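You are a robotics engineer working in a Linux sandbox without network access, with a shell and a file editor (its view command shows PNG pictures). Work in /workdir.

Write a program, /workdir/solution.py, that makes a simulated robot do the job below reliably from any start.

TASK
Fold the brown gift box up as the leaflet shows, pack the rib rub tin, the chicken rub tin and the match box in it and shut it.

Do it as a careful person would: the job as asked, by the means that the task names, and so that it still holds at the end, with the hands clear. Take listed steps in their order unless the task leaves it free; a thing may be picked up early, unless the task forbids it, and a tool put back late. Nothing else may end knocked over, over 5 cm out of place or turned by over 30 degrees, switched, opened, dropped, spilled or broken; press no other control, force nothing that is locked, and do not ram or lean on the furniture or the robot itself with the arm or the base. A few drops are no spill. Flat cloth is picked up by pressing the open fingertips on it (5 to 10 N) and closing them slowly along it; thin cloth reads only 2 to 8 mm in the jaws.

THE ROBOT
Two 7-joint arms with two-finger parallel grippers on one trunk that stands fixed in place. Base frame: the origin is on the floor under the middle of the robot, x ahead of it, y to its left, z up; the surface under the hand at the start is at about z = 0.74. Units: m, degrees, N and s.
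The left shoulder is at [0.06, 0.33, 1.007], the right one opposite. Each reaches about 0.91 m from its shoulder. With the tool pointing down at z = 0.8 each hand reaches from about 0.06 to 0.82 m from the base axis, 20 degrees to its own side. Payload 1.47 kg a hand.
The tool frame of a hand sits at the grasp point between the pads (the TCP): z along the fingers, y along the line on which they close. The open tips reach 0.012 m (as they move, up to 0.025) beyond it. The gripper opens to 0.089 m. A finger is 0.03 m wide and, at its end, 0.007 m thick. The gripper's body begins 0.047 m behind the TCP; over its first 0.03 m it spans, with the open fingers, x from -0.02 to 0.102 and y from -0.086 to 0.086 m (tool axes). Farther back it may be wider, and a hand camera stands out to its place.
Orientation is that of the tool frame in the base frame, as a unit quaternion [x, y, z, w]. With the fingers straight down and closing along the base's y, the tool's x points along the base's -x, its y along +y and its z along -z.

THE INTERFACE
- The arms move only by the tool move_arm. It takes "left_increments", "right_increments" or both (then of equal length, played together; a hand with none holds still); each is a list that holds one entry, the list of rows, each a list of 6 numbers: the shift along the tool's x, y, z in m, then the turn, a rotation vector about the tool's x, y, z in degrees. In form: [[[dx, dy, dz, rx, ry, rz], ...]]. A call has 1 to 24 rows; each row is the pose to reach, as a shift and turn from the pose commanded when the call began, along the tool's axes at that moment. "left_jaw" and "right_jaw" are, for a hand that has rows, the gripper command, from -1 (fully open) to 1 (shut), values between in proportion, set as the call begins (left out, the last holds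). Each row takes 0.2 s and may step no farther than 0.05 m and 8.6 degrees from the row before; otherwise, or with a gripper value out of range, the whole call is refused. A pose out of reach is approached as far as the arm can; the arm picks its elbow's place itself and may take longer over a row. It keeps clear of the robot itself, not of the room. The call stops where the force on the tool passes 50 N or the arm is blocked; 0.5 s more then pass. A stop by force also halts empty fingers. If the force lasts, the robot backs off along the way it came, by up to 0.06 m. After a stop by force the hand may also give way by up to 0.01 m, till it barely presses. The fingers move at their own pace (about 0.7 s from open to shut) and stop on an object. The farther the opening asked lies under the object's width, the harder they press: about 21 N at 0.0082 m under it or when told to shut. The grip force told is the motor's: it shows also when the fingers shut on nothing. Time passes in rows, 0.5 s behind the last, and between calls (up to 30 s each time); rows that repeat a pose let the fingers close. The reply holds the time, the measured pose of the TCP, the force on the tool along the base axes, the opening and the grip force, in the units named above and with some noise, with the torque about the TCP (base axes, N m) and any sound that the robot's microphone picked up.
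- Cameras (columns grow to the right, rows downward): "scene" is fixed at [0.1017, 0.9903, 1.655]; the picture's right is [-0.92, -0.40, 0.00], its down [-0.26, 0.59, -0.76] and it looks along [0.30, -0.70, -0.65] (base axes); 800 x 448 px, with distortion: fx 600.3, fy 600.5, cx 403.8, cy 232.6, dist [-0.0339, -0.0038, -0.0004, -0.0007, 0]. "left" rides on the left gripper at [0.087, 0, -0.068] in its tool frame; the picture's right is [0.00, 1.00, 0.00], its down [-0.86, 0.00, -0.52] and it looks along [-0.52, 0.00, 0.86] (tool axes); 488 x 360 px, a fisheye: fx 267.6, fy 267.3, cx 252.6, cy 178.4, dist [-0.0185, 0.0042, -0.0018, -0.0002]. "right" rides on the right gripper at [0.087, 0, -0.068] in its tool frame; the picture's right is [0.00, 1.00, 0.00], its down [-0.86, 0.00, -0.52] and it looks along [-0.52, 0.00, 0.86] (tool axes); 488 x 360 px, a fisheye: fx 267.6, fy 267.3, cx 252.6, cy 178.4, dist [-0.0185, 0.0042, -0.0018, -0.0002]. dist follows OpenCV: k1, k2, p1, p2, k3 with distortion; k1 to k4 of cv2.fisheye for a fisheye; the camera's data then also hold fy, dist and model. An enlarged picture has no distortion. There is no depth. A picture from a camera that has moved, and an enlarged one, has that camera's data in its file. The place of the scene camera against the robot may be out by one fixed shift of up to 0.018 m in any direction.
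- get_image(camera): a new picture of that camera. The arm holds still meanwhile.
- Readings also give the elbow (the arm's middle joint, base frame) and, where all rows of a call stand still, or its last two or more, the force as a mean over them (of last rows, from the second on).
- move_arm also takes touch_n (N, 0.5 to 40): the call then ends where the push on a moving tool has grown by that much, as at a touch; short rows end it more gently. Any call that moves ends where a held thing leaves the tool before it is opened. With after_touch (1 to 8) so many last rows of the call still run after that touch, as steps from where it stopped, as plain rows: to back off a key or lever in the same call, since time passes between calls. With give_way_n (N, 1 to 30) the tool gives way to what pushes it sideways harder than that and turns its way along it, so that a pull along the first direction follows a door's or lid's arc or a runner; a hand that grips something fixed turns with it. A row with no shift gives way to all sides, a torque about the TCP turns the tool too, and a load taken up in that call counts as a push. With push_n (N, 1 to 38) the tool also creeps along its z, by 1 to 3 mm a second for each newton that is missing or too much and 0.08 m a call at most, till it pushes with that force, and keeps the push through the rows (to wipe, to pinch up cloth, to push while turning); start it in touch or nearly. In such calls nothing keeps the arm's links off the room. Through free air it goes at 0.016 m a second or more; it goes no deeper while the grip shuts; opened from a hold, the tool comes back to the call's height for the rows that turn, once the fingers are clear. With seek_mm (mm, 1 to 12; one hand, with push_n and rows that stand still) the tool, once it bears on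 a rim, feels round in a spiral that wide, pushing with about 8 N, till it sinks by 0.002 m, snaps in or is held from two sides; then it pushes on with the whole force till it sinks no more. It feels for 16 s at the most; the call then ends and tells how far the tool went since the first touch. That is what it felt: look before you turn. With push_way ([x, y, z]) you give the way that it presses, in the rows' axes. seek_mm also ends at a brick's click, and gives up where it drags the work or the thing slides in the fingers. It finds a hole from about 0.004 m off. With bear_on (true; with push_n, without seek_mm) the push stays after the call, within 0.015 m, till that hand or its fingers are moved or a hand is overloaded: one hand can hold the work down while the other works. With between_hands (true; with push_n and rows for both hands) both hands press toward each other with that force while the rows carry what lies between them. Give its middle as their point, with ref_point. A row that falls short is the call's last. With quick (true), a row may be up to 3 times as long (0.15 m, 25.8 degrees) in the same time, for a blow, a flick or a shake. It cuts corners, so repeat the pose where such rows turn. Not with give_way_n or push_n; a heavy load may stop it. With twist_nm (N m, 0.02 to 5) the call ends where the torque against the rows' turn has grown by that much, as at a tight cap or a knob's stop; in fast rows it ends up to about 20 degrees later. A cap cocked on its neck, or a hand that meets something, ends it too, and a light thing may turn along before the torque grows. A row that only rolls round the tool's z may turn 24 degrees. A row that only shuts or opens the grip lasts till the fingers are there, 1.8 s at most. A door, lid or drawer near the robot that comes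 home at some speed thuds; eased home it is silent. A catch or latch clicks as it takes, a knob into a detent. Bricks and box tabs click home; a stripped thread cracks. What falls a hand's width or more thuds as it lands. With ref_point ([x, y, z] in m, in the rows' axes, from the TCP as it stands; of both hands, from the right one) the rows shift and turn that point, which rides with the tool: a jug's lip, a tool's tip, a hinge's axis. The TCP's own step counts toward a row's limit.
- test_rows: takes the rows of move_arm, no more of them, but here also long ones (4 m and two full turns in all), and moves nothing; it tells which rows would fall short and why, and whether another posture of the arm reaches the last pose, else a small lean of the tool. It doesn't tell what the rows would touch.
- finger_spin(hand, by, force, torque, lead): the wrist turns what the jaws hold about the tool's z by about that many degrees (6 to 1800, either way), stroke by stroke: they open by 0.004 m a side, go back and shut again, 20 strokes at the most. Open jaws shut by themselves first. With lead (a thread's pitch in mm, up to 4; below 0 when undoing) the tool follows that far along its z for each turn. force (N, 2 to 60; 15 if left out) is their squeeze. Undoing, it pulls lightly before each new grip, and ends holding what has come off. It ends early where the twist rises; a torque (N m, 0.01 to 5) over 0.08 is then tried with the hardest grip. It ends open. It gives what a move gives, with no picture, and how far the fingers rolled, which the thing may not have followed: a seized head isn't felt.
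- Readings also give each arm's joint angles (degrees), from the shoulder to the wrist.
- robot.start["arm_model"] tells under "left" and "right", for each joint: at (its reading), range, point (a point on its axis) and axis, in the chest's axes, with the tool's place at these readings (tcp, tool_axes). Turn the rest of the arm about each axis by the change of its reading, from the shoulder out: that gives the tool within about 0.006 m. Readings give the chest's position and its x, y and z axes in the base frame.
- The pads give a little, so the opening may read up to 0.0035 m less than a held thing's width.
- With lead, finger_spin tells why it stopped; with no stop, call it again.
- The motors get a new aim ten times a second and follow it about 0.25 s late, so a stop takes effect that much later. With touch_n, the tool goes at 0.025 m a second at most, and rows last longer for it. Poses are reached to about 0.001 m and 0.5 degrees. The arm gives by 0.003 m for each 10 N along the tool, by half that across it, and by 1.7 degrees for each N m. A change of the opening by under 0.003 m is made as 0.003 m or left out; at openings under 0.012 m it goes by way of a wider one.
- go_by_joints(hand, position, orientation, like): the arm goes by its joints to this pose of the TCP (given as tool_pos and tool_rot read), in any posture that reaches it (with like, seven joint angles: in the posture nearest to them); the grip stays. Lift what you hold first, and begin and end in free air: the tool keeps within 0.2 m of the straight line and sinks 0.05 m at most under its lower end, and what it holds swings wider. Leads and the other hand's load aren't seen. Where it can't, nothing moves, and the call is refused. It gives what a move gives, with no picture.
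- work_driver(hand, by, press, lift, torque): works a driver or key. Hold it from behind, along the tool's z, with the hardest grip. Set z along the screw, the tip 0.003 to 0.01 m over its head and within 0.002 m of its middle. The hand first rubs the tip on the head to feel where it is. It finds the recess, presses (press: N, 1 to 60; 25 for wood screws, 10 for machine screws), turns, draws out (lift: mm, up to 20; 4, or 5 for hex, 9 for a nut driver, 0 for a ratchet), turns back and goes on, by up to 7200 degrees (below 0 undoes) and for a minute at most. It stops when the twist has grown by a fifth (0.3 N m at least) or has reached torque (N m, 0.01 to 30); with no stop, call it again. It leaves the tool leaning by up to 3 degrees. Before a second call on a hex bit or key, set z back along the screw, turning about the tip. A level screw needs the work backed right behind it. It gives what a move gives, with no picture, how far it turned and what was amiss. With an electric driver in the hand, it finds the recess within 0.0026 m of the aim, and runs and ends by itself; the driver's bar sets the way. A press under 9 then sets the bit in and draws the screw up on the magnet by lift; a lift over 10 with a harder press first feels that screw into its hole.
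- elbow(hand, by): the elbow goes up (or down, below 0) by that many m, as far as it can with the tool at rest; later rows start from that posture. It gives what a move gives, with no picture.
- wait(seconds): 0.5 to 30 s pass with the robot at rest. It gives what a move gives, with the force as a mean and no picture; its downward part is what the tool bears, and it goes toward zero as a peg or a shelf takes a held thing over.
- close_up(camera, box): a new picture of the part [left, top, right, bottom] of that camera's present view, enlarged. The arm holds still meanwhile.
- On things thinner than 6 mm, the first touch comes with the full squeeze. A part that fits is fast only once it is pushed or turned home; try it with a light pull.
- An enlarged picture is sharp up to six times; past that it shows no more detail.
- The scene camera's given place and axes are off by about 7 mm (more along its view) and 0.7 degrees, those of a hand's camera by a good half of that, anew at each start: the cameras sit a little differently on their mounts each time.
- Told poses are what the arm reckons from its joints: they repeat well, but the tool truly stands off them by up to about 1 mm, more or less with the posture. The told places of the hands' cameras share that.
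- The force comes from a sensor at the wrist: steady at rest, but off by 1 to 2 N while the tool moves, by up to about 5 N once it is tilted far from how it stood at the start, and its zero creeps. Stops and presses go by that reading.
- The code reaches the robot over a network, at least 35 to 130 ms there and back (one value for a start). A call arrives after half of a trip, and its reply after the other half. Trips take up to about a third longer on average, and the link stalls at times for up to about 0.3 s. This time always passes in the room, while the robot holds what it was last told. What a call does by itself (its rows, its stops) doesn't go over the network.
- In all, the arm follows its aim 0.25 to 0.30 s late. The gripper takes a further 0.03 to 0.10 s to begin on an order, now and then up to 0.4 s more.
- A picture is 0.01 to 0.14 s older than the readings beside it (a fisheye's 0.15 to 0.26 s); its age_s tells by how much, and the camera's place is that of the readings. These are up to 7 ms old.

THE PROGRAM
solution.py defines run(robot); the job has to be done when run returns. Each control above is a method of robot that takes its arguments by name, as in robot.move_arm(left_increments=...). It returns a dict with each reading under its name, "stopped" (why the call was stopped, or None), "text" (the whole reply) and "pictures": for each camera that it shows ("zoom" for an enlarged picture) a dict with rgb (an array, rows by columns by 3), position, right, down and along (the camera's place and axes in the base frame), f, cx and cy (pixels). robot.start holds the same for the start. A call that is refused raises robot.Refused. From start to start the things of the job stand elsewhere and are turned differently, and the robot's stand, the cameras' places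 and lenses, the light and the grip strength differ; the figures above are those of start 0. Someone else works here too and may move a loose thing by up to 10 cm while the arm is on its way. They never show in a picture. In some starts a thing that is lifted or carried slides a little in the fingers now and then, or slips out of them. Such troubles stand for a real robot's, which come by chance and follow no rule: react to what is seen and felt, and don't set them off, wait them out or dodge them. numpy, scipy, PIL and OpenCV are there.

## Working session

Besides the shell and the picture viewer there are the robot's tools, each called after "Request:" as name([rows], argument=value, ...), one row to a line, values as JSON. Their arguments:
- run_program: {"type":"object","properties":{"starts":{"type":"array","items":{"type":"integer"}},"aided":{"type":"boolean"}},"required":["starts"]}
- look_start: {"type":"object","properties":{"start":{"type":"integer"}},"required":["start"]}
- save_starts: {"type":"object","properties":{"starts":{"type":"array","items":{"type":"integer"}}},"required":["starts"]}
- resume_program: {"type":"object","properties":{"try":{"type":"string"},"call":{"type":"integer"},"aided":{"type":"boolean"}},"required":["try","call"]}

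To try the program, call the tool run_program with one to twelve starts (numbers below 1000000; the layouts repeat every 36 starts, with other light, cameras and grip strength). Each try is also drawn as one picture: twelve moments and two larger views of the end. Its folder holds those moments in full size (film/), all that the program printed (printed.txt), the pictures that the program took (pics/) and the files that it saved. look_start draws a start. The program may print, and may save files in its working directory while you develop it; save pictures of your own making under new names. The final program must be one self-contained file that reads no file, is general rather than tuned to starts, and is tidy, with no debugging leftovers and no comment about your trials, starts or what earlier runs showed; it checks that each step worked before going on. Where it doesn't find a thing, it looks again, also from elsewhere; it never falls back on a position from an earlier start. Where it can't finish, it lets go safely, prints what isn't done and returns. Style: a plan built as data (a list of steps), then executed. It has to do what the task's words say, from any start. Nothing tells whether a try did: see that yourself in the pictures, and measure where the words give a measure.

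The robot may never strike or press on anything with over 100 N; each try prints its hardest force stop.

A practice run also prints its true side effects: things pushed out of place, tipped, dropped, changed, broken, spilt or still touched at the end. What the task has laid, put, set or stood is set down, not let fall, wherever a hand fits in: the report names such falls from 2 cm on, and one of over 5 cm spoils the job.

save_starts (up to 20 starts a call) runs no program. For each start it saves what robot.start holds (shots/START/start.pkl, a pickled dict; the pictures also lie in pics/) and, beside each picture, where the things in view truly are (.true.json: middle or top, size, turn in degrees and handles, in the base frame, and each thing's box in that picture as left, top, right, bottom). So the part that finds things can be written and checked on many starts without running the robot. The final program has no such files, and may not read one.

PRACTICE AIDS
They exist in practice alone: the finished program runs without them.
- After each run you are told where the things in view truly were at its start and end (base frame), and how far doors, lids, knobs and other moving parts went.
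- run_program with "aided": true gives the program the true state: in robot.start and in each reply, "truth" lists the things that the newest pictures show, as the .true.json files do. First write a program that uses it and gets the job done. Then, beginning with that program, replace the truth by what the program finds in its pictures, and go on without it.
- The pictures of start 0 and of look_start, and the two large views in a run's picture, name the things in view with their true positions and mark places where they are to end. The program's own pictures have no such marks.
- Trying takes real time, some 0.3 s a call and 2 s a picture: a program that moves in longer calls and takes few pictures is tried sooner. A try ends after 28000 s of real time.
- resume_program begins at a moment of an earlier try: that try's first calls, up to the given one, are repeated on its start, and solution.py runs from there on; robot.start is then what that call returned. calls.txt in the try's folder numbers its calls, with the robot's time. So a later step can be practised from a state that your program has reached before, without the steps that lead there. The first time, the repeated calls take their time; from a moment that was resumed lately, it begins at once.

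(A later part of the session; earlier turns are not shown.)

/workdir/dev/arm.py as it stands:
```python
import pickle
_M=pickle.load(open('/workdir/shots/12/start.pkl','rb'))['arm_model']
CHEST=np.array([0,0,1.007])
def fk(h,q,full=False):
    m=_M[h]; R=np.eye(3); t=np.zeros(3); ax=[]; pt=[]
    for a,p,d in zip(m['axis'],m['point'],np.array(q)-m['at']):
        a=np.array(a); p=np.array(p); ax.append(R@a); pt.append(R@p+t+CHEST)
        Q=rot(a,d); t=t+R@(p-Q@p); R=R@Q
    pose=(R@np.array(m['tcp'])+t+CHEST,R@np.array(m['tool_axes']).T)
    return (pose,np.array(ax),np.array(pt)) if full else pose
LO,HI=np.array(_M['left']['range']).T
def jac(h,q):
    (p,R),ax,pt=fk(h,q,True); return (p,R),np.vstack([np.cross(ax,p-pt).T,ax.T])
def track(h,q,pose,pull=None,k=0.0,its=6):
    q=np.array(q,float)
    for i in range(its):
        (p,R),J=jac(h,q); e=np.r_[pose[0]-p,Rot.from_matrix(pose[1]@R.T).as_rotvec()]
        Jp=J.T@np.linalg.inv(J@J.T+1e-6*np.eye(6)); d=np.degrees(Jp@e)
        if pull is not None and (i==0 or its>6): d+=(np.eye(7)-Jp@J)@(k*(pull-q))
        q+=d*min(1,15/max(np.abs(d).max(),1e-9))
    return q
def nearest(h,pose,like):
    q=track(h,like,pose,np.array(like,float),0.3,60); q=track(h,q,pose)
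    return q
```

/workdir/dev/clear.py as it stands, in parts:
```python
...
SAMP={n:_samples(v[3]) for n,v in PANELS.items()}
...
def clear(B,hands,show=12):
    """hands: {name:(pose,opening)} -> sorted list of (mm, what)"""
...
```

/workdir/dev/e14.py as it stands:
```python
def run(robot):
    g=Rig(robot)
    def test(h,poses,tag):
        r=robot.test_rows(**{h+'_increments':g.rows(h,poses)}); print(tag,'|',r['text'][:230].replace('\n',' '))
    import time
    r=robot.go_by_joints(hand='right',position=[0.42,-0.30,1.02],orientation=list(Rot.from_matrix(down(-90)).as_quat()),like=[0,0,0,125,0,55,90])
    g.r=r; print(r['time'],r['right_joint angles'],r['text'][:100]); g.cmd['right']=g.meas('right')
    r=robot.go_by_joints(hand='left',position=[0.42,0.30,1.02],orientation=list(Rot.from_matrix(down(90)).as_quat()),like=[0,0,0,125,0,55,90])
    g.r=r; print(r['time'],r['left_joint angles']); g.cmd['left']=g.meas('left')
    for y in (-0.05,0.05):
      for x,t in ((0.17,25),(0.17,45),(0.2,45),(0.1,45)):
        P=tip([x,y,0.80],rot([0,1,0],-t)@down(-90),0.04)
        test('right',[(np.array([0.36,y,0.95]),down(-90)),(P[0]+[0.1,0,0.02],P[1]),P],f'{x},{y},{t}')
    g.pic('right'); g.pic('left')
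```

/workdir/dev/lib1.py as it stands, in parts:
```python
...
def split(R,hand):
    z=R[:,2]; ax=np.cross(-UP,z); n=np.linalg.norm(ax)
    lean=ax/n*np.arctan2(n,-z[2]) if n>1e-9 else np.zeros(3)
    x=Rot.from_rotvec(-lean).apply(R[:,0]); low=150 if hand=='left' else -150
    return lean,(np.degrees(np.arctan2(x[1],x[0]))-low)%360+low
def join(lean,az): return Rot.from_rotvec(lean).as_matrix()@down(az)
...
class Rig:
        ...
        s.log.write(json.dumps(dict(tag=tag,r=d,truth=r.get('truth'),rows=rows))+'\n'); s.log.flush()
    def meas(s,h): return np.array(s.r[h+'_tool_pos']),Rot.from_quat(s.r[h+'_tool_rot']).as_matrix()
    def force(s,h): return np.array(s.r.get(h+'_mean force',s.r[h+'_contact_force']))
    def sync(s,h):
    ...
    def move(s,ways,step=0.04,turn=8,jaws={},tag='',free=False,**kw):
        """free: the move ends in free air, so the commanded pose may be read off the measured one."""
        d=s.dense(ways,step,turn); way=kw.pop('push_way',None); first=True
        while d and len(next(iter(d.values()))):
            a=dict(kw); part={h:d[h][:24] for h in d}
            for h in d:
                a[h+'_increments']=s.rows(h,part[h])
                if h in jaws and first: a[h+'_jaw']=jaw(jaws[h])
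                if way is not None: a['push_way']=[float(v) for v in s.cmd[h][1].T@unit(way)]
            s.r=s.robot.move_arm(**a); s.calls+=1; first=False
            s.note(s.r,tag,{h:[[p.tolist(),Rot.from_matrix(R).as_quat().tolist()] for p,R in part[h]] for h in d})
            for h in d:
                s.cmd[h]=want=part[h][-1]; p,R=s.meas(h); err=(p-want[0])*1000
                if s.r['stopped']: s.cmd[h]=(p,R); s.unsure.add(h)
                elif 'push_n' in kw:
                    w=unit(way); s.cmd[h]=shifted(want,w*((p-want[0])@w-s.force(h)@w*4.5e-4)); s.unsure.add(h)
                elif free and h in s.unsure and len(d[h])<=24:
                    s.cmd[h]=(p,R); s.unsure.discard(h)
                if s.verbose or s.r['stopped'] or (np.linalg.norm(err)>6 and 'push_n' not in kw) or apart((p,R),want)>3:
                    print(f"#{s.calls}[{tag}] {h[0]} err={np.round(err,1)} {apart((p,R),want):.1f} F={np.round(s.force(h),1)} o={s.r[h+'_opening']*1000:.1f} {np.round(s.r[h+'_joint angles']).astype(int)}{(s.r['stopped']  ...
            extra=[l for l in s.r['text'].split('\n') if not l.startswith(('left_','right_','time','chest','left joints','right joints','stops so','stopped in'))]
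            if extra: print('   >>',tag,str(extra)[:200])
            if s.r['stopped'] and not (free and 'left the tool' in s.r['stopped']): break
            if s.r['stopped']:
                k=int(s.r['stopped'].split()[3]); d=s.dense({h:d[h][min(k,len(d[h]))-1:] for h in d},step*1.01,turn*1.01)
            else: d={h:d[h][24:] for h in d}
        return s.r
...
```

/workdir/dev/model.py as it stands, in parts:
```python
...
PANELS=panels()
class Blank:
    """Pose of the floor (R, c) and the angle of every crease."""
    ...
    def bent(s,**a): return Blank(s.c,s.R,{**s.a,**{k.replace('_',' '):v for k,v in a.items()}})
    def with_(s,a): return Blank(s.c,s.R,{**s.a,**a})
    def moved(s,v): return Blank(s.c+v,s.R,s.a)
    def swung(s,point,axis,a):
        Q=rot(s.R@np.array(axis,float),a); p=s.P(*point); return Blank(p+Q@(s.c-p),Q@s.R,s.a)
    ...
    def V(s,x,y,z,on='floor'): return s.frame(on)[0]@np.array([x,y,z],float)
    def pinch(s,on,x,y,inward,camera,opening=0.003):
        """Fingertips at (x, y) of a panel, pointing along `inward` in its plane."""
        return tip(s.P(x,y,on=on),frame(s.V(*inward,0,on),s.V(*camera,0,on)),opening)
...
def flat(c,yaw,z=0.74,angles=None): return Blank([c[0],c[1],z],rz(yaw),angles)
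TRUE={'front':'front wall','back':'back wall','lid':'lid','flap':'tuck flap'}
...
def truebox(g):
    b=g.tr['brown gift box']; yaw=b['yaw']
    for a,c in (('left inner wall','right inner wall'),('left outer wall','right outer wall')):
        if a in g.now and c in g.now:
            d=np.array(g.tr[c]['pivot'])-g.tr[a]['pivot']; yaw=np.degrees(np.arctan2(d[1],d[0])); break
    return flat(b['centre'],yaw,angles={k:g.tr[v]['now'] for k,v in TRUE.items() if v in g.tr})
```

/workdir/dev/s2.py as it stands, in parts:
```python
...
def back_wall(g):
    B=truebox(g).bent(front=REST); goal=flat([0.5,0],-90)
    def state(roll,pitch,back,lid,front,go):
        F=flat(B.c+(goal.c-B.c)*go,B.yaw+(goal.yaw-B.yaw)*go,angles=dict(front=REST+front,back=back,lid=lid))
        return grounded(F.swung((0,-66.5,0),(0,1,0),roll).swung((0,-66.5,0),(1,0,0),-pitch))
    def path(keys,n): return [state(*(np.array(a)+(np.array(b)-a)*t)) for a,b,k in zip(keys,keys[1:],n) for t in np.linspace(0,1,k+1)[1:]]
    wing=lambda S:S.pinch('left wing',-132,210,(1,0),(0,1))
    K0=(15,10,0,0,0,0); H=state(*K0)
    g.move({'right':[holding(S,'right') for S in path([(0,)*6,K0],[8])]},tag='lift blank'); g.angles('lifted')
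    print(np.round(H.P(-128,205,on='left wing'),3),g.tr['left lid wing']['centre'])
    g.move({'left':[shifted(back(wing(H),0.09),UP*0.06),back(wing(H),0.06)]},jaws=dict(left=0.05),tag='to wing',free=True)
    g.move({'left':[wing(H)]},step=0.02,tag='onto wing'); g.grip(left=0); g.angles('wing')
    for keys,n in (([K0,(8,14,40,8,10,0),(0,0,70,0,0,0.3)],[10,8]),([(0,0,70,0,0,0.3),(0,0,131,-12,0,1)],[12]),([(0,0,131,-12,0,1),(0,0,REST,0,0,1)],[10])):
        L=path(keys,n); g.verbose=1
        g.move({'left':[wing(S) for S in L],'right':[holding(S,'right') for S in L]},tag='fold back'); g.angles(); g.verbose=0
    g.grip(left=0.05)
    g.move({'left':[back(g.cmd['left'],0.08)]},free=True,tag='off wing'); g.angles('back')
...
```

```bash
cd /workdir; cat > dev/lib2.py <<'E'
import json
import numpy as np, cv2
from scipy.spatial.transform import Rotation as Rot
np.set_printoptions(precision=3, suppress=True, linewidth=200)
UP=np.array([0,0,1.0]); HANDS=('left','right'); SIDE={'left':-1,'right':1}; OTHER={'left':'right','right':'left'}
def unit(v):
    v=np.asarray(v,float); return v/np.linalg.norm(v)
def rz(a): return Rot.from_euler('z',a,degrees=True).as_matrix()
def rot(axis,a): return Rot.from_rotvec(unit(axis)*np.radians(a)).as_matrix()
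def sin(a): return np.sin(np.radians(a))
def cos(a): return np.cos(np.radians(a))
def wrap(a): return (a+180)%360-180
def frame(z,x):
    z=unit(z); x=np.asarray(x,float); x=unit(x-z*(x@z)); return np.column_stack([x,np.cross(z,x),z])
def tipz(opening):
    s=np.clip((opening/2-0.009)/0.055,-1,1)
    return 0.055*np.sqrt(1-s*s)-0.0299
def jaw(opening): return float(np.clip(1-2*opening/0.0889,-1,1))
def tip(p,R,opening=0.0,off=(0,0,0)):
    return (np.asarray(p)-R@(np.array([0,0,tipz(opening)])+np.array(off)/1000),R)
def back(pose,d): return (pose[0]-pose[1][:,2]*d,pose[1])
def shifted(pose,v): return (pose[0]+np.asarray(v),pose[1])
def raised(pose,z): return (np.r_[pose[0][:2],max(z,pose[0][2])],pose[1])
def turned(pose,point,axis,a):
    Q=rot(axis,a); return (point+Q@(pose[0]-point),Q@pose[1])
def down(az): return frame(-UP,[cos(az),sin(az),0])
def between(a,b,t):
    return (a[0]+(b[0]-a[0])*t,a[1]@Rot.from_rotvec(Rot.from_matrix(a[1].T@b[1]).as_rotvec()*t).as_matrix())
def apart(a,b): return np.degrees(Rot.from_matrix(a[1].T@b[1]).magnitude())
def steps(a,b,d): return np.linspace(a,b,int(np.ceil(abs(b-a)/d))+1)[1:]
def keyed(keys,counts):
    return [np.array(a,float)+(np.array(b)-a)*t for a,b,k in zip(keys,keys[1:],counts) for t in np.linspace(0,1,k+1)[1:]]
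class Rig:
    def __init__(s,robot):
        s.robot=robot; s.r=robot.start; s.cmd={h:s.meas(h) for h in HANDS}; s.verbose=0; s.tr={}; s.calls=0; s.unsure=set(HANDS)
        s.log=open('log.jsonl','w'); s.note(s.r,'start')
    def note(s,r,tag='',rows=None):
        for t in r.get('truth',[]) or []: s.tr[t['name'].replace('brown gift box ','')]=t
        s.now=[t['name'].replace('brown gift box ','') for t in r.get('truth',[]) or []]
        d={k:(np.asarray(v).tolist() if not isinstance(v,(str,type(None))) else v) for k,v in r.items() if k.startswith(('left_','right_','time','stopped','text'))}
        s.log.write(json.dumps(dict(tag=tag,r=d,truth=r.get('truth'),rows=rows))+'\n'); s.log.flush()
    def meas(s,h): return np.array(s.r[h+'_tool_pos']),Rot.from_quat(s.r[h+'_tool_rot']).as_matrix()
    def force(s,h): return np.array(s.r.get(h+'_mean force',s.r[h+'_contact_force']))
    def rows(s,h,poses):
        p0,R0=s.cmd[h]
        return [[[float(v) for v in np.r_[R0.T@(p-p0),Rot.from_matrix(R0.T@R).as_rotvec(degrees=True)]] for p,R in poses]]
    def dense(s,ways,step,turn):
        n=max(len(w) for w in ways.values()); out={h:[] for h in ways}; last={h:s.cmd[h] for h in ways}
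        for i in range(n):
            nxt={h:w[min(i,len(w)-1)] for h,w in ways.items()}
            k=int(np.ceil(max([1]+[max(np.linalg.norm(nxt[h][0]-last[h][0])/step,apart(last[h],nxt[h])/turn)-1e-6 for h in ways])))
            for h in ways: out[h]+=[between(last[h],nxt[h],j/k) for j in range(1,k+1)]
            last=nxt
        return out
    def tell(s,h,want,tag,force=False):
        p,R=s.meas(h); err=(p-want[0])*1000
        if force or s.verbose or s.r['stopped'] or apart((p,R),want)>3:
            print(f"#{s.calls}[{tag}] {h[0]} e={np.round(err,0)} {apart((p,R),want):.1f} F={np.round(s.force(h),0)} o={s.r[h+'_opening']*1000:.1f} {np.round(s.r[h+'_joint angles']).astype(int) if s.r['stopped'] or force else ''}{(s.r['stopped'] or '')[8:85]}")
    def move(s,ways,step=0.045,turn=8.4,jaws={},tag='',free=False,**kw):
        """free: the move ends in free air, so the commanded pose may be read off the measured one."""
        d=s.dense(ways,step,turn); way=kw.pop('push_way',None); first=True; s.robot_tag(tag)
        while d and len(next(iter(d.values()))):
            a=dict(kw); part={h:d[h][:24] for h in d}
            for h in d:
                a[h+'_increments']=s.rows(h,part[h])
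                if h in jaws and first: a[h+'_jaw']=jaw(jaws[h])
                if way is not None: a['push_way']=[float(v) for v in s.cmd[h][1].T@unit(way)]
            s.r=s.robot.move_arm(**a); s.calls+=1; first=False
            s.note(s.r,tag,{h:[[p.tolist(),Rot.from_matrix(R).as_quat().tolist()] for p,R in part[h]] for h in d})
            for h in d:
                s.cmd[h]=want=part[h][-1]; p,R=s.meas(h)
                if s.r['stopped']: s.cmd[h]=(p,R); s.unsure.add(h)
                elif 'push_n' in kw:
                    w=unit(way); s.cmd[h]=shifted(want,w*((p-want[0])@w-s.force(h)@w*4.5e-4)); s.unsure.add(h)
                elif free and h in s.unsure and len(d[h])<=24:
                    s.cmd[h]=(p,R); s.unsure.discard(h)
                s.tell(h,want,tag,np.linalg.norm(p-want[0])>0.006 and 'push_n' not in kw)
            extra=[l for l in s.r['text'].split('\n') if l and not l.startswith(('left_','right_','time','chest','left joints','right joints','stops so','stopped in'))]
            if extra: print('   >>',s.calls,tag,str(extra)[:200])
            if s.r['stopped'] and not (free and 'left the tool' in s.r['stopped']): break
            if s.r['stopped']:
                k=int(s.r['stopped'].split()[3]); d=s.dense({h:d[h][min(k,len(d[h]))-1:] for h in d},step*1.01,turn*1.01)
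            else: d={h:d[h][24:] for h in d}
        return s.r
    def robot_tag(s,tag):
        if hasattr(s.robot,'dry'): s.robot.tag=tag
    def go(s,h,pose,like,tag='go'):
        s.robot_tag(tag)
        s.r=s.robot.go_by_joints(hand=h,position=[float(v) for v in pose[0]],orientation=[float(v) for v in Rot.from_matrix(pose[1]).as_quat()],like=[float(v) for v in like])
        s.calls+=1; s.note(s.r,tag); s.cmd[h]=pose; s.unsure.discard(h); s.tell(h,pose,tag,np.linalg.norm(s.meas(h)[0]-pose[0])>0.003)
    def grip(s,**jaws): return s.move({h:[s.cmd[h]] for h in jaws},jaws=jaws,tag='grip')
    def wait(s,t): s.r=s.robot.wait(seconds=t); s.calls+=1; s.note(s.r,'wait')
    def pic(s,cam='scene'):
        r=s.robot.get_image(camera=cam); s.calls+=1; s.note(r,'pic'); return r['pictures'][cam]
    def zoom(s,box,cam='scene'):
        if hasattr(s.robot,'dry'): return
        r=s.robot.close_up(camera=cam,box=[int(v) for v in box]); s.calls+=1; s.note(r,'pic'); return r['pictures']['zoom']
    def angles(s,tag=''):
        if 'brown gift box' not in s.tr: return
        b=s.tr['brown gift box']; short=lambda n:''.join(w[0] for w in n.split())
        print(f'#{s.calls} t={s.r["time"]:.0f}',tag,*([b['centre'],b['yaw'],b['tilt']] if 'brown gift box' in s.now else []),' '.join(f"{short(n)}={t['now']:.0f}" for n,t in sorted(s.tr.items()) if 'now' in t and n in s.now and abs(t['now'])>1.5))
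E
cat > dev/dry.py <<'E'
"""Kinematic stand-in for the robot: postures and clearances of a plan."""
import sys,os
src=open('/workdir/dev/clear.py').read().split('\n',1)[1]
exec(src); exec(open('/workdir/dev/arm.py').read())
def links(h,q):
    (p,R),ax,pt=fk(h,q,True)
    return [('upper',pt[1],pt[2],0.06),('fore',pt[3],pt[4],0.055),('j6',pt[4],pt[4]+(p-R[:,2]*0.247-pt[4]),0.05),('hand',p-R[:,2]*0.25,p-R[:,2]*0.11,0.047)]
def seg(a,b,c,d):
    t=np.linspace(0,1,9)[:,None]; P=a+(b-a)*t; cd=d-c; u=np.clip((P-c)@cd/max(cd@cd,1e-9),0,1)[:,None]
    return np.linalg.norm(P-c-u*cd,axis=1).min()
def margin(h,q):
    m=np.minimum(q-LO,HI-q); m[3]=min(m[3],160-q[3]+10); return m.min(),int(m.argmin())+1
class Dry:
    dry=True
    class Refused(Exception): pass
    def __init__(s,q=None,show=8):
        s.q=q or {h:np.array([27,-3,3,119,0,64,-150.]) for h in HANDS}; s.o={h:0.0889 for h in HANDS}; s.t=0; s.tag=''; s.job=None; s.show=show; s.runs=[]; s.cur={}; s.quiet=False
        s.start=s.reply()
    def reply(s):
        r=dict(stopped=None,text='',time=s.t)
        for h in HANDS:
            p,R=fk(h,s.q[h]); r.update({h+'_tool_pos':p,h+'_tool_rot':Rot.from_matrix(R).as_quat(),h+'_contact_force':np.zeros(3),h+'_opening':max(s.o[h],0.003),h+'_joint angles':s.q[h].copy()})
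        return r
    def check(s,res,B=None):
        L={h:links(h,s.q[h]) for h in HANDS}
        def put(k,d): res[k]=min(res.get(k,1e9),d)
        for n,a,b,r in L['left']:
            for m,c,d,r2 in L['right']: put(f'l:{n}~r:{m}',(seg(a,b,c,d)-r-r2)*1000-10)
        for h in HANDS:
            for n,a,b,r in L[h]:
                put(f'{h[0]}:{n}~table',(min(a[2],b[2])-r-0.74)*1000-10); put(f'{h[0]}:{n}~y',(0.66-max(abs(a[1]),abs(b[1]))-r)*1000)
                if B is not None and n!='hand':
                    for pn in ('lid','flap','left wing','right wing'):
                        Rr,c=B.frame(pn); w=SAMP[pn][::7]@Rr.T+c; ab=b-a; u=np.clip((w-a)@ab/(ab@ab),0,1)[:,None]
                        put(f'{h[0]}:{n}~{pn}',(np.linalg.norm(w-a-u*ab,axis=1).min()-r)*1000)
        for d,(a,b) in clear(B,{h:(fk(h,s.q[h]),s.o[h]) for h in HANDS},s.show):
            if 'tip' not in a or b=='table' or ':' in b: put(a+'~'+b,d)
    def report(s,hs,worst,res):
        if s.quiet: return
        print(f'{s.t:5.0f} {s.tag:12s}',' '.join(f'{h[0]}{np.round(s.q[h]).astype(int).tolist()}'+(f' !J{worst[h][1]}:{worst[h][0]:.0f}' if worst[h][0]<15 else '') for h in hs),' '.join(f'{k}={d:.0f}' for k,d in sorted(res.items(),key=lambda e:e[1])[:5] if d<s.show))
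    def move_arm(s,**k):
        hs=[h for h in HANDS if h+'_increments' in k]; base={h:fk(h,s.q[h]) for h in hs}; worst={h:(999,0) for h in hs}; res={}
        for h in hs:
            if h+'_jaw' in k: s.o[h]=(1-k[h+'_jaw'])/2*0.0889
        n=len(k[hs[0]+'_increments'][0]); assert 1<=n<=24
        for i in range(n):
            for h in hs:
                row=np.array(k[h+'_increments'][0][i]); p,R=base[h]; pose=(p+R@row[:3],R@Rot.from_rotvec(row[3:],degrees=True).as_matrix())
                now=fk(h,s.q[h]); assert np.linalg.norm(now[0]-pose[0])<=0.0501*(3 if k.get('quick') else 1) and apart(now,pose)<=8.61*(3 if k.get('quick') else 1),(s.tag,h,i)
                s.q[h]=track(h,track(h,s.q[h],between(now,pose,0.5),its=2),pose,its=4); worst[h]=min(worst[h],margin(h,s.q[h]))
                if h in s.cur: s.cur[h][-1].append(pose)
            if not s.quiet and (i%3==2 or i==n-1): s.check(res,s.job.B if s.job and getattr(s.job,'still',True) else None)
        s.t+=0.2*n+0.6
        if s.tag!='grip': s.report(hs,worst,res)
        return s.reply()
    def go_by_joints(s,hand,position,orientation,like):
        h=hand; pose=(np.array(position),Rot.from_quat(orientation).as_matrix()); q0=s.q[h].copy(); q=nearest(h,pose,like); res={}
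        for t in np.linspace(0,1,10)[1:]:
            s.q[h]=q0+(q-q0)*t
            if not s.quiet: s.check(res,s.job.B if s.job else None)
        s.t+=0.7+np.abs(q-q0).max()/50; s.report([h],{h:margin(h,q)},res)
        s.cur[h]=(s.tag,h,q.copy(),[pose]); s.runs.append(s.cur[h]); return s.reply()
    def wait(s,seconds): s.t+=seconds; return s.reply()
def swivels(h,q):
    """Postures that share the tool pose of q."""
    pose=fk(h,q); out=[]
    for sg in (1,-1):
        c=q.copy(); last=None
        for i in range(22):
            n=np.linalg.svd(jac(h,c)[1])[2][-1]
            n=n*(np.sign(n@last) if last is not None else sg); last=n; c=track(h,c+n*14,pose,its=3)
            if margin(h,c)[0]<0: break
            out.append(c)
    return [q]+out
def best(runs,tags):
    for tag,h,q,poses in runs:
        if tag not in tags: continue
        rows=[]
        for c in swivels(h,q):
            x=c.copy(); w=(999,0); ey=[]; ez=[]
            for P in poses:
                x=track(h,x,P,its=4); w=min(w,margin(h,x)); e=fk(h,x,True)[2][3]; ey.append(e[1]*-SIDE[h]); ez.append(e[2])
            rows.append((w,c,x,min(ey),max(ey),min(ez)))
        print(tag,h)
        for w,c,x,a,b,z in sorted(rows,key=lambda r:-r[0][0])[:12:2]: print(f'   J{w[1]}:{w[0]:.0f}',np.round(c).astype(int).tolist(),'->',np.round(x).astype(int).tolist(),f'elbow y {a:.2f}..{b:.2f} z>{z:.2f}')
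E
cat > dev/j1.py <<'E'
TABLE=0.74
def lowest(B): return min(B.P(x,y,0,on=n)[2] for n,v in PANELS.items() for x,y in v[3])
def grounded(B): return B.moved(UP*(TABLE-lowest(B)))
def holding(B,h): return B.pinch('front',SIDE[h]*60,-111.5,(0,1),(SIDE[h],0))
LIKE={'drag':(15,0,15,125,0,55,30),'hold':(20,0,20,135,0,45,125),'wing':(-20,30,10,110,70,80,120),'back ear':(-20,30,10,110,70,80,120),'front ear':(-20,10,10,130,70,80,0),
      'side':(0,10,0,130,50,60,20),'home':(0,-20,0,130,0,70,90)}
class Job:
    def __init__(s,robot):
        s.g=Rig(robot); s.edge=0.315; s.B=flat([0.487,-0.042],-94); s.still=True; robot.job=s; s.work=0.52
    def observe(s,tag=''):
        g=s.g
        if 'brown gift box' in g.now:
            T=truebox(g); s.B=Blank(T.c,T.R,{**s.B.a,**{k:v for k,v in T.a.items() if TRUE[k] in g.now}})
        g.angles(tag); return s.B
    def shot(s): s.g.zoom([290,110,550,300])
    def stroke(s,shift,turn):
        g=s.g; m=s.B.P(0,30,0)
        def pair(t,z):
            u=rz(turn*(t-0.5))@np.array([0,1.,0]); c=m+shift*t+UP*z
            return {h:tip(c-SIDE[h]*0.11*u,rot([1,0,0],SIDE[h]*15)@down(0)) for h in HANDS}
        ways=lambda L:{h:[w[h] for w in L] for h in HANDS}
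        g.move(ways([pair(0,0.05)]),jaws=dict(left=0,right=0),tag='above',free=True)
        g.move(ways([pair(0,0.007)]),step=0.025,tag='near')
        g.move(ways([pair(0,0.007)]*5),push_n=8,push_way=-UP,tag='press')
        dz={h:g.cmd[h][0]-pair(0,0.007)[h][0] for h in HANDS}
        n=int(np.clip(np.ceil((np.linalg.norm(shift)+0.11*abs(np.radians(turn)))/0.008),2,24))
        g.move(ways([{h:shifted(w,dz[h]) for h,w in pair(t,0.007).items()} for t in np.linspace(0,1,n+1)[1:]]),push_n=8,push_way=-UP,tag='drag')
        g.move(ways([pair(1,0.05)]),step=0.02,tag='up',free=True)
    def drag(s):
        goal=flat([s.edge+0.1095,np.interp(s.edge,[0.2,0.3],[0.08,0])],-90)
        for h in HANDS: s.g.go(h,(np.array([0.45,-0.2*SIDE[h],0.95]),down(0)),LIKE['drag'],'drag')
        for i in range(8):
            B=s.observe('drag')
            turn=wrap(goal.yaw-B.yaw); shift=goal.P(0,30,0)-B.P(0,30,0)
            if abs(turn)<2 and abs(shift[0])<0.005 and abs(shift[1])<0.015: return
            s.stroke(shift/0.78,np.clip(turn/0.52,-64,64)); s.B=goal
    def front_wall(s):
        g=s.g; B=s.B; opening=0.058
        W=lambda a:holding(B.bent(front=a),'right')
        R=W(57)[1]; near=-np.sign(R[:,1]@B.V(0,1,0))
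        hook=lambda y,z:tip(B.P(60,y,z),R,opening,(0,near*opening*500,0))
        press=lambda z:tip(B.P(-50,25,z),rot([1,0,0],-15)@rot([0,1,0],10)@down(0))
        g.move({'left':[press(60),press(10)],'right':[raised(g.cmd['right'],0.88)]},tag='to floor')
        g.move({'left':[press(10)]*8},push_n=20,push_way=-UP,bear_on=True,tag='hold')
        g.go('right',shifted(hook(-141,-22),B.V(0,0.04,0.13)),LIKE['hold'],'hook')
        g.move({'right':[hook(-141,30),hook(-141,-22)]},step=0.03,jaws=dict(right=opening),tag='hook')
        s.still=False
        g.move({'right':[hook(-126,-22),hook(-122,-5),hook(-117,10),W(57)]},step=0.007,tag='lift'); g.angles('lifted')
        g.grip(right=0); g.angles('pinched')
        g.move({'left':[back(g.cmd['left'],0.08),(np.array([0.45,0.32,0.98]),down(0))]},tag='away',free=True)
        g.move({'right':[shifted(W(a),-UP*0.002*min(1,(a-57)/30)) for a in [*steps(57,143,7),143,143]]},tag='fold front'); g.tell('right',g.cmd['right'],'max',True); g.angles('max')
        g.move({'right':[W(a) for a in steps(143,72,8)]},tag='unfold')
        g.grip(right=0.02); s.B=B.bent(front=72); s.still=True; s.observe('front')
        g.move({'right':[holding(s.B,'right')]},free=True,tag='reseat'); g.grip(right=0)
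    def back_wall(s):
        g=s.g; B=s.B; goal=flat([s.work,0],-90); rest=B.a['front']; first=min(1,0.05/max(s.work-B.c[0],1e-3))
        def state(roll,back,lid,front,go):
            F=flat(B.c+(goal.c-B.c)*[go,max(0,go-first)/max(1-first,1e-6),0],B.yaw+(goal.yaw-B.yaw)*go,angles=dict(front=rest+front,back=back,lid=lid))
            return grounded(F.swung((0,-66.5,0),(0,1,0),roll))
        wing=lambda S:S.pinch('left wing',-132,210,(1,0),(0,-1))
        K0=(13,0,0,0,first); H=state(*K0); s.still=False
        g.move({'right':[holding(state(*k),'right') for k in keyed([(0,)*5,K0],[6])]},tag='lift blank'); g.angles('lifted'); s.B=H; s.still=True
        g.go('left',shifted(back(wing(H),0.08),UP*0.10),LIKE['wing'],'wing')
        g.move({'left':[back(wing(H),0.06),wing(H)]},step=0.025,jaws=dict(left=0.05),tag='onto wing'); g.grip(left=0); g.angles('wing')
        for keys,n in (([K0,(11,15,6,6,first),(0,50,4,6,first),(0,85,0,0,1)],[4,7,8]),([(0,85,0,0,1),(0,139,-8,-12,1),(0,139,-8,-12,1)],[9,2]),([(0,139,-8,-12,1),(0,68,0,0,1)],[10])):
            L=[state(*k) for k in keyed(keys,n)]; s.still=False; g.verbose=1
            g.move({'left':[wing(S) for S in L],'right':[holding(S,'right') for S in L]},tag='fold back'); g.angles(); g.verbose=0
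            s.B=L[-1]; s.still=True
            if hasattr(g.robot,'dry'): g.move({'left':[g.cmd['left']]},tag='check')
        g.grip(left=0.05)
        g.move({'left':[back(g.cmd['left'],0.08)]},free=True,tag='off wing'); s.observe('back')
    def ear(s,h,wall):
        g=s.g; B=s.B; k=SIDE[h]; e=1 if wall=='back' else -1; on=f'{h} {wall} ear'; slant=30
        R=frame(B.V(-k*cos(slant),-e*sin(slant),0,wall),B.V(0,0,1,wall))
        def at(f,gap=0,v=24):
            out=15*abs(cos(f))+3.5*sin(f)+gap
            return tip(B.with_({on:f}).P(k*(104.8+40-8*sin(f)),e*(66.5+v),-out,on),R)
        start=at(0,10,38)
        g.go(h,shifted(back(start,0.07),UP*0.11),LIKE[wall+' ear'],wall+' ear')
        g.move({h:[back(start,0.06),start]},jaws={h:0},tag='to ear',free=True)
        s.still=False
        g.move({h:[at(0,0,32)]+[at(f) for f in np.linspace(15,148,11)]},tag='ear'); g.angles('ear in'); s.B=B.with_({on:148}); s.still=True
        if hasattr(g.robot,'dry'): g.move({h:[g.cmd[h]]},tag='check')
        s.B=B.with_({on:78}); s.still=False
        g.move({h:[at(f,4) for f in np.linspace(148,60,6)[1:]]+[shifted(back(at(60,4),0.07),UP*0.05),shifted(back(at(60,4),0.09),UP*0.1)]},tag='ear back'); s.still=True; s.observe('ear')
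    def let_go(s,h):
        g=s.g; g.grip(**{h:0.03}); P=back(g.cmd[h],0.07); g.move({h:[P,shifted(P,[0,-SIDE[h]*0.2,0.06])]},free=True,tag='let go')
    def take_hold(s,h):
        g=s.g; P=holding(s.observe('free'),h)
        g.go(h,shifted(back(P,0.1),[0,-SIDE[h]*0.1,0.04]),LIKE['hold'],'hold')
        g.move({h:[back(P,0.06),P]},jaws={h:0.03},step=0.03,tag='onto hold',free=True); g.grip(**{h:0}); s.observe('held')
    def finger(s,h,X,z,lean,opening=0.0,y=0):
        """The inner finger's pad edge at (X, z)."""
        B=s.B; k=SIDE[h]
        R=rot(B.V(0,1,0),k*lean)@rot(B.V(1,0,0),25)@frame(-UP,B.V(0,1,0))
        inward=np.sign(R[:,1]@B.V(-k,0,0))
        return tip(B.P(k*X,y,z+6),R,opening,(0,inward*opening*500,0))
    def raise_side(s,h):
        g=s.g; k=SIDE[h]; o=OTHER[h]; B=s.B; F=lambda *a:s.finger(h,*a)
        rolled=lambda a:B.swung((-k*108.2,0,0),(0,1,0),-k*a).with_({f'{o} outer':a})
        start=F(238,12,50); outside=shifted(start,B.V(k*0.06,0,0.004))
        g.go(h,shifted(outside,UP*0.13),LIKE['side'],'side')
        s.B=rolled(11); g.move({h:[between(g.cmd[h],outside,0.5),outside],o:[holding(rolled(5),o),holding(rolled(11),o)]},jaws={h:0},tag='roll',free=True); g.angles('rolled')
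        g.move({h:[start]},step=0.02,tag='under'); s.B=B; s.still=False
        arc=[F(108.2+r*cos(a)+10*sin(a),1.4+r*sin(a)-14*cos(a),l) for a,r,l in keyed([(12,130,50),(92,118,35)],[11])]
        g.move({h:[start]*2+arc,o:[holding(rolled(5),o),holding(B,o)]},tag='raise'); g.angles('raised')
    def roll_side(s,h):
        g=s.g; o=OTHER[h]; F=lambda *a:s.finger(h,*a); g.verbose=1
        g.move({o:[holding(s.B.bent(front=a),o) for a in steps(s.B.a['front'],91,6)]},tag='upright'); s.B=s.B.bent(front=91); g.angles('upright'); s.shot()
        g.move({h:[F(92,120,33,0.06),F(73,104,30,0.06)]},step=0.012,jaws={h:0.06},tag='over'); g.angles('60')
        g.move({h:[F(62,79,30,0.06)]},step=0.008,tag='over'); g.angles('90'); s.shot()
        for now,X,z,lean in ((0.06,66,60,22),(0.048,78,45,14),(0.036,88,37,8),(0.025,95,34,3),(0.016,98,34,0)):
            g.move({h:[F(X,z,lean,now)]},step=0.007,jaws={h:now},tag='roll'); g.angles(f'{X},{z}')
            if X==78: s.shot()
        g.move({h:[F(100,34,0,0.0096)]*3},jaws={h:0},tag='clamp'); g.angles('clamp'); s.shot(); g.verbose=0
def part1(j):
    j.drag(); j.front_wall(); j.back_wall()
    j.ear('left','back'); j.ear('left','front'); j.g.move({'left':[shifted(j.g.cmd['left'],UP*0.05)]})
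    j.let_go('right'); j.take_hold('left')
    j.ear('right','front'); j.ear('right','back')
def run(robot):
    j=Job(robot); part1(j); j.shot(); j.raise_side('right'); j.roll_side('right')
E
cat > dev/d1.py <<'E'
import sys
for f in ('lib2','model','j1','dry'): exec(open(f'/workdir/dev/{f}.py').read())
edge=float(sys.argv[1]); r=Dry(); j=Job(r); j.edge=edge; j.work=min(0.54,edge+0.30); j.B=flat([edge+0.18,0],-94)
part1(j); j.raise_side('right'); j.roll_side('right')
best(r.runs,sys.argv[2:])
E
cd /tmp && time python3 /workdir/dev/d1.py 0.315 | grep -v '^#' | cut -c1-210
```

```text
    4 drag         l[11, -10, 8, 131, 2, 59, 17] 
    8 drag         r[11, -10, 8, 131, 2, 59, 17] 
   10 above        l[11, 19, 10, 122, 19, 35, 5] r[11, 17, 10, 125, 20, 34, 5] 
   11 near         l[11, 25, 11, 122, 20, 29, 3] r[11, 23, 11, 125, 21, 28, 2] r:tip+~table=5 l:tip-~table=5 r:tip-~table=7 l:tip+~table=7
   12 press        l[11, 25, 11, 122, 20, 29, 3] r[11, 23, 11, 125, 21, 28, 2] r:tip+~table=5 l:tip-~table=5 r:tip-~table=7 l:tip+~table=7
   16 drag         l[11, 12, 17, 143, 29, 21, 1] r[11, 14, 15, 140, 27, 22, 1] r:tip+~table=5 l:tip-~table=5 r:tip-~table=7 l:tip+~table=7
   17 up           l[11, 4, 16, 143, 26, 29, 4] r[11, 7, 14, 140, 25, 29, 4] 
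   18 to floor     l[13, 23, 16, 125, 20, 37, 11] r[11, -3, 13, 137, 22, 41, 8] l:tip-~table=6 l:tip+~table=7
   20 hold         l[13, 23, 16, 125, 20, 37, 11] l:tip-~table=6 l:tip+~table=7
   24 hook         r[3, -29, 53, 160, -13, 19, 158] !J4:10 l:tip-~table=6 l:tip+~table=7
   26 hook         r[-40, -35, 106, 163, -19, -6, 182] !J7:-7 r:tip+~table=-25 r:link~table=3 l:tip-~table=6 l:tip+~table=7
   29 lift         r[-28, -28, 87, 163, -21, 3, 174] !J7:-7 r:tip+~table=-25 r:link~table=3 l:tip-~table=6 l:tip+~table=7
   32 away         l[-2, -16, 3, 131, 1, 65, 1] 
   36 fold front   r[-6, 60, 45, 83, -8, 95, 131] !J7:7 
   38 unfold       r[-22, -9, 71, 156, -19, 16, 157] !J4:14 
   40 reseat       r[-22, -9, 71, 156, -19, 16, 157] !J4:14 
   42 lift blank   r[8, -10, 34, 157, 16, 10, 120] !J4:13 
   46 wing         l[-19, 46, 9, 77, 67, 90, 146] 
   48 onto wing    l[-12, 57, 11, 78, 70, 79, 137] 
   53 fold back    l[-24, 49, 21, 97, 72, 84, 44] r[6, 13, 29, 137, -45, 23, 164] !J7:11 
   54 check        l[-24, 49, 21, 97, 72, 84, 44] 
   57 fold back    l[-31, 41, 23, 120, 72, 81, -17] r[14, 11, 22, 140, -79, 21, 199] !J7:-24 
   58 check        l[-31, 41, 23, 120, 72, 81, -17] r:body~flap=1 l:cam~left inner=8
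   60 fold back    l[-21, 56, 19, 84, 72, 85, 65] r[6, 12, 29, 137, -44, 23, 163] !J7:-20 
   61 check        l[-21, 56, 19, 84, 72, 85, 65] 
   63 off wing     l[-27, 58, 17, 79, 68, 92, 67] 
   66 back ear     l[-11, 48, 2, 69, 54, 94, 171] !J7:4 
   67 to ear       l[-6, 58, 4, 75, 57, 80, 161] !J7:7 
   70 ear          l[-2, 46, 6, 95, 62, 71, 156] 
   71 check        l[-2, 46, 6, 95, 62, 71, 156] l:body~left wing=-1
   74 ear back     l[-12, 38, 1, 85, 54, 92, 166] !J7:9 
   79 front ear    l[-22, -8, 6, 148, 68, 72, -69] 
   81 to ear       l[-15, 19, 13, 145, 87, 57, -91] 
   84 ear          l[-9, 26, 17, 133, 91, 51, -85] 
   84 check        l[-9, 26, 17, 133, 91, 51, -85] 
   87 ear back     l[-21, 0, 7, 139, 68, 71, -67] 
   88              l[-21, -6, 6, 138, 66, 76, -60] 
   91 let go       r[3, -28, 9, 155, 1, 35, 101] 
   95 hold         l[15, -23, 14, 149, -5, 38, 121] 
   97 onto hold    l[12, 12, 23, 137, -42, 22, 162] !J7:13 
  102 front ear    r[-22, -8, 6, 148, 68, 72, -69] 
  104 to ear       r[-15, 19, 13, 145, 87, 57, -91] 
  107 ear          r[-9, 26, 17, 133, 91, 51, -85] 
  107 check        r[-9, 26, 17, 133, 91, 51, -85] 
  110 ear back     r[-21, 0, 7, 139, 68, 71, -67] 
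  115 back ear     r[-11, 48, 2, 69, 54, 94, 171] !J7:4 
  117 to ear       r[-6, 58, 4, 75, 57, 80, 161] !J7:7 
  120 ear          r[-2, 46, 6, 95, 62, 71, 156] 
  121 check        r[-2, 46, 6, 95, 62, 71, 156] r:body~right wing=-1
  123 ear back     r[-12, 39, 1, 85, 54, 92, 166] !J7:9 
  129 side         r[-9, 2, -8, 137, 74, 55, -59] 
  130 roll         l[2, 8, 28, 145, -27, 7, 146] r[-10, 23, -7, 134, 88, 54, -80] l:link~front=7
  131 under        r[-5, 22, -2, 136, 97, 49, -82] r:link~right inner=-2 r:body~right inner=7
  135 raise        l[13, 12, 21, 137, -41, 22, 161] !J7:14 r[12, 3, 11, 137, 86, 18, -49] 
  136 upright      l[4, 21, 30, 121, -15, 42, 133] 
  137 over         r[15, 10, 13, 134, 90, 10, -52] 
  139 over         r[16, 15, 14, 130, 101, 8, -63] 
  140 roll         r[19, 18, 14, 130, 90, 0, -53] 
  141 roll         r[37, 18, -4, 135, 57, -2, -20] 
  142 roll         r[60, 20, -27, 137, 42, 1, -4] 
  143 roll         r[74, 24, -41, 136, 35, 4, 5] 
  143 roll         r[81, 27, -48, 135, 32, 7, 9] 
  145 clamp        r[81, 27, -48, 135, 32, 7, 9] 
real	0m5.169s
user	0m5.249s
sys	0m0.044s
```

```bash
cd /tmp && python3 /workdir/dev/d1.py 0.315 hook 'back ear' hold side wing | grep -A7 -E '^(hook|back ear|hold|side|wing) (left|right)' | grep -v '^--' | cut -c1-150 | head -48; python3 /workdir/dev/d1.py 0.2 hook | tail -7
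```

```text
hook right
   J4:13 [-22, -92, 81, 153, 80, 63, 96] -> [-63, -72, 62, 149, 68, 73, 53] elbow y 0.05..0.23 z>0.96
   J4:13 [-19, -73, 82, 154, 70, 46, 100] -> [-49, -51, 57, 151, 53, 54, 63] elbow y 0.08..0.22 z>1.06
   J4:11 [-15, -57, 80, 156, 56, 32, 109] -> [-30, -37, 43, 153, 32, 41, 78] elbow y 0.12..0.24 z>1.12
   J4:9 [-13, -50, 78, 157, 47, 27, 115] -> [-20, -32, 33, 154, 22, 38, 86] elbow y 0.13..0.26 z>1.13
   J7:-23 [7, -26, 47, 160, -23, 20, 165] -> [6, -28, 7, 155, -1, 35, 103] elbow y 0.17..0.33 z>1.13
   J7:-24 [-1, -31, 59, 160, -3, 18, 151] -> [-5, -29, 17, 155, 8, 36, 96] elbow y 0.17..0.35 z>1.11
wing left
   J7:32 [6, 50, -31, 76, 90, 107, 143] -> [1, 61, -27, 78, 97, 115, 65] elbow y 0.29..0.35 z>1.11
   J7:31 [11, 53, -40, 76, 97, 112, 144] -> [7, 64, -37, 79, 105, 121, 66] elbow y 0.24..0.32 z>1.10
   J7:31 [16, 57, -49, 77, 104, 117, 144] -> [13, 68, -47, 79, 114, 127, 68] elbow y 0.19..0.30 z>1.08
   J7:29 [20, 61, -58, 77, 111, 122, 146] -> [18, 74, -56, 80, 124, 133, 71] elbow y 0.14..0.28 z>1.06
   J7:27 [-25, 47, 19, 78, 61, 86, 148] -> [-34, 61, 28, 80, 60, 87, 69] elbow y 0.40..0.47 z>1.11
   J6:23 [23, 66, -66, 78, 120, 127, 148] -> [22, 80, -64, 81, 136, 138, 76] elbow y 0.12..0.27 z>1.00
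back ear left
   J7:10 [15, 58, -48, 68, 87, 115, 165] -> [22, 50, -52, 83, 82, 115, 158] elbow y 0.21..0.30 z>1.08
   J7:10 [11, 54, -38, 68, 80, 110, 165] -> [16, 46, -41, 83, 75, 110, 159] elbow y 0.23..0.31 z>1.10
   J7:9 [6, 52, -28, 68, 73, 106, 166] -> [10, 43, -31, 83, 70, 105, 160] elbow y 0.26..0.33 z>1.10
   J7:8 [0, 50, -18, 68, 67, 102, 167] -> [3, 40, -20, 84, 64, 100, 162] elbow y 0.28..0.34 z>1.11
   J7:6 [25, 76, -82, 69, 120, 134, 169] -> [33, 75, -86, 84, 115, 140, 161] elbow y 0.13..0.26 z>1.01
   J7:3 [26, 81, -89, 70, 129, 139, 172] -> [33, 82, -93, 85, 125, 145, 165] elbow y 0.13..0.25 z>0.99
hold left
   J4:27 [-55, -77, 65, 143, 69, 77, 68] -> [-78, -74, 91, 115, 76, 84, 77] elbow y 0.04..0.07 z>1.04
   J4:26 [-46, -60, 65, 144, 58, 62, 75] -> [-80, -57, 101, 116, 63, 68, 82] elbow y 0.07..0.12 z>1.14
   J4:24 [-36, -46, 60, 146, 44, 50, 85] -> [-87, -40, 113, 118, 47, 55, 91] elbow y 0.12..0.18 z>1.22
   J4:23 [-30, -40, 56, 147, 36, 46, 91] -> [-93, -33, 122, 119, 38, 50, 97] elbow y 0.15..0.22 z>1.24
   J4:23 [59, -25, -29, 147, -31, 43, 141] -> [48, 19, -16, 121, 9, 42, 117] elbow y 0.23..0.41 z>1.27
   J4:22 [50, -24, -21, 148, -26, 42, 137] -> [41, 18, -8, 121, 5, 41, 120] elbow y 0.24..0.40 z>1.27
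back ear right
   J7:10 [15, 58, -48, 68, 87, 115, 165] -> [22, 50, -52, 82, 82, 115, 158] elbow y 0.21..0.30 z>1.08
   J7:10 [11, 54, -38, 68, 80, 110, 165] -> [16, 46, -41, 83, 75, 110, 159] elbow y 0.23..0.31 z>1.10
   J7:9 [6, 52, -28, 68, 73, 106, 166] -> [10, 43, -31, 83, 70, 105, 160] elbow y 0.26..0.33 z>1.10
   J7:8 [0, 50, -18, 68, 67, 102, 167] -> [3, 40, -20, 84, 64, 100, 162] elbow y 0.28..0.34 z>1.11
   J7:6 [25, 76, -82, 69, 120, 134, 169] -> [33, 75, -86, 84, 115, 140, 161] elbow y 0.13..0.26 z>1.01
   J7:3 [26, 81, -89, 70, 129, 139, 172] -> [33, 82, -93, 84, 125, 145, 165] elbow y 0.13..0.25 z>0.99
side right
   J4:30 [-39, 2, 22, 137, 73, 54, -59] -> [80, 27, -47, 135, 30, 7, 11] elbow y 0.18..0.41 z>1.25
   J4:30 [-49, 2, 32, 137, 73, 54, -59] -> [-1, 41, 50, 111, 104, -45, -85] elbow y 0.29..0.43 z>1.21
   J4:30 [-9, 2, -8, 137, 74, 55, -59] -> [80, 27, -47, 135, 31, 7, 9] elbow y 0.17..0.36 z>1.25
   J4:30 [-58, 3, 42, 137, 73, 54, -59] -> [1, 39, 47, 111, 106, -44, -85] elbow y 0.29..0.45 z>1.21
   J4:30 [20, 3, -38, 137, 75, 57, -59] -> [84, 29, -50, 134, 40, 9, 3] elbow y 0.16..0.34 z>1.25
   J4:30 [-68, 3, 52, 137, 72, 53, -58] -> [80, 27, -47, 135, 30, 7, 11] elbow y 0.18..0.47 z>1.23
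hook right
   J4:15 [-6, -94, 81, 145, 69, 70, 121] -> [-53, -73, 57, 155, 63, 72, 56] elbow y 0.05..0.30 z>0.95
   J4:12 [-3, -76, 83, 147, 57, 55, 128] -> [-36, -54, 48, 158, 47, 54, 68] elbow y 0.08..0.29 z>1.05
   J4:10 [0, -60, 82, 149, 41, 43, 139] -> [-17, -43, 32, 160, 27, 43, 83] elbow y 0.10..0.28 z>1.14
   J4:9 [3, -47, 79, 151, 23, 36, 152] -> [-5, -40, 20, 161, 13, 40, 94] elbow y 0.11..0.30 z>1.17
   J2:-3 [-10, -113, 76, 144, 78, 87, 116] -> [-66, -93, 58, 154, 74, 93, 49] elbow y 0.04..0.31 z>0.85
   J7:-29 [6, -41, 76, 151, 13, 34, 160] -> [-1, -39, 16, 161, 9, 39, 97] elbow y 0.11..0.31 z>1.17
```

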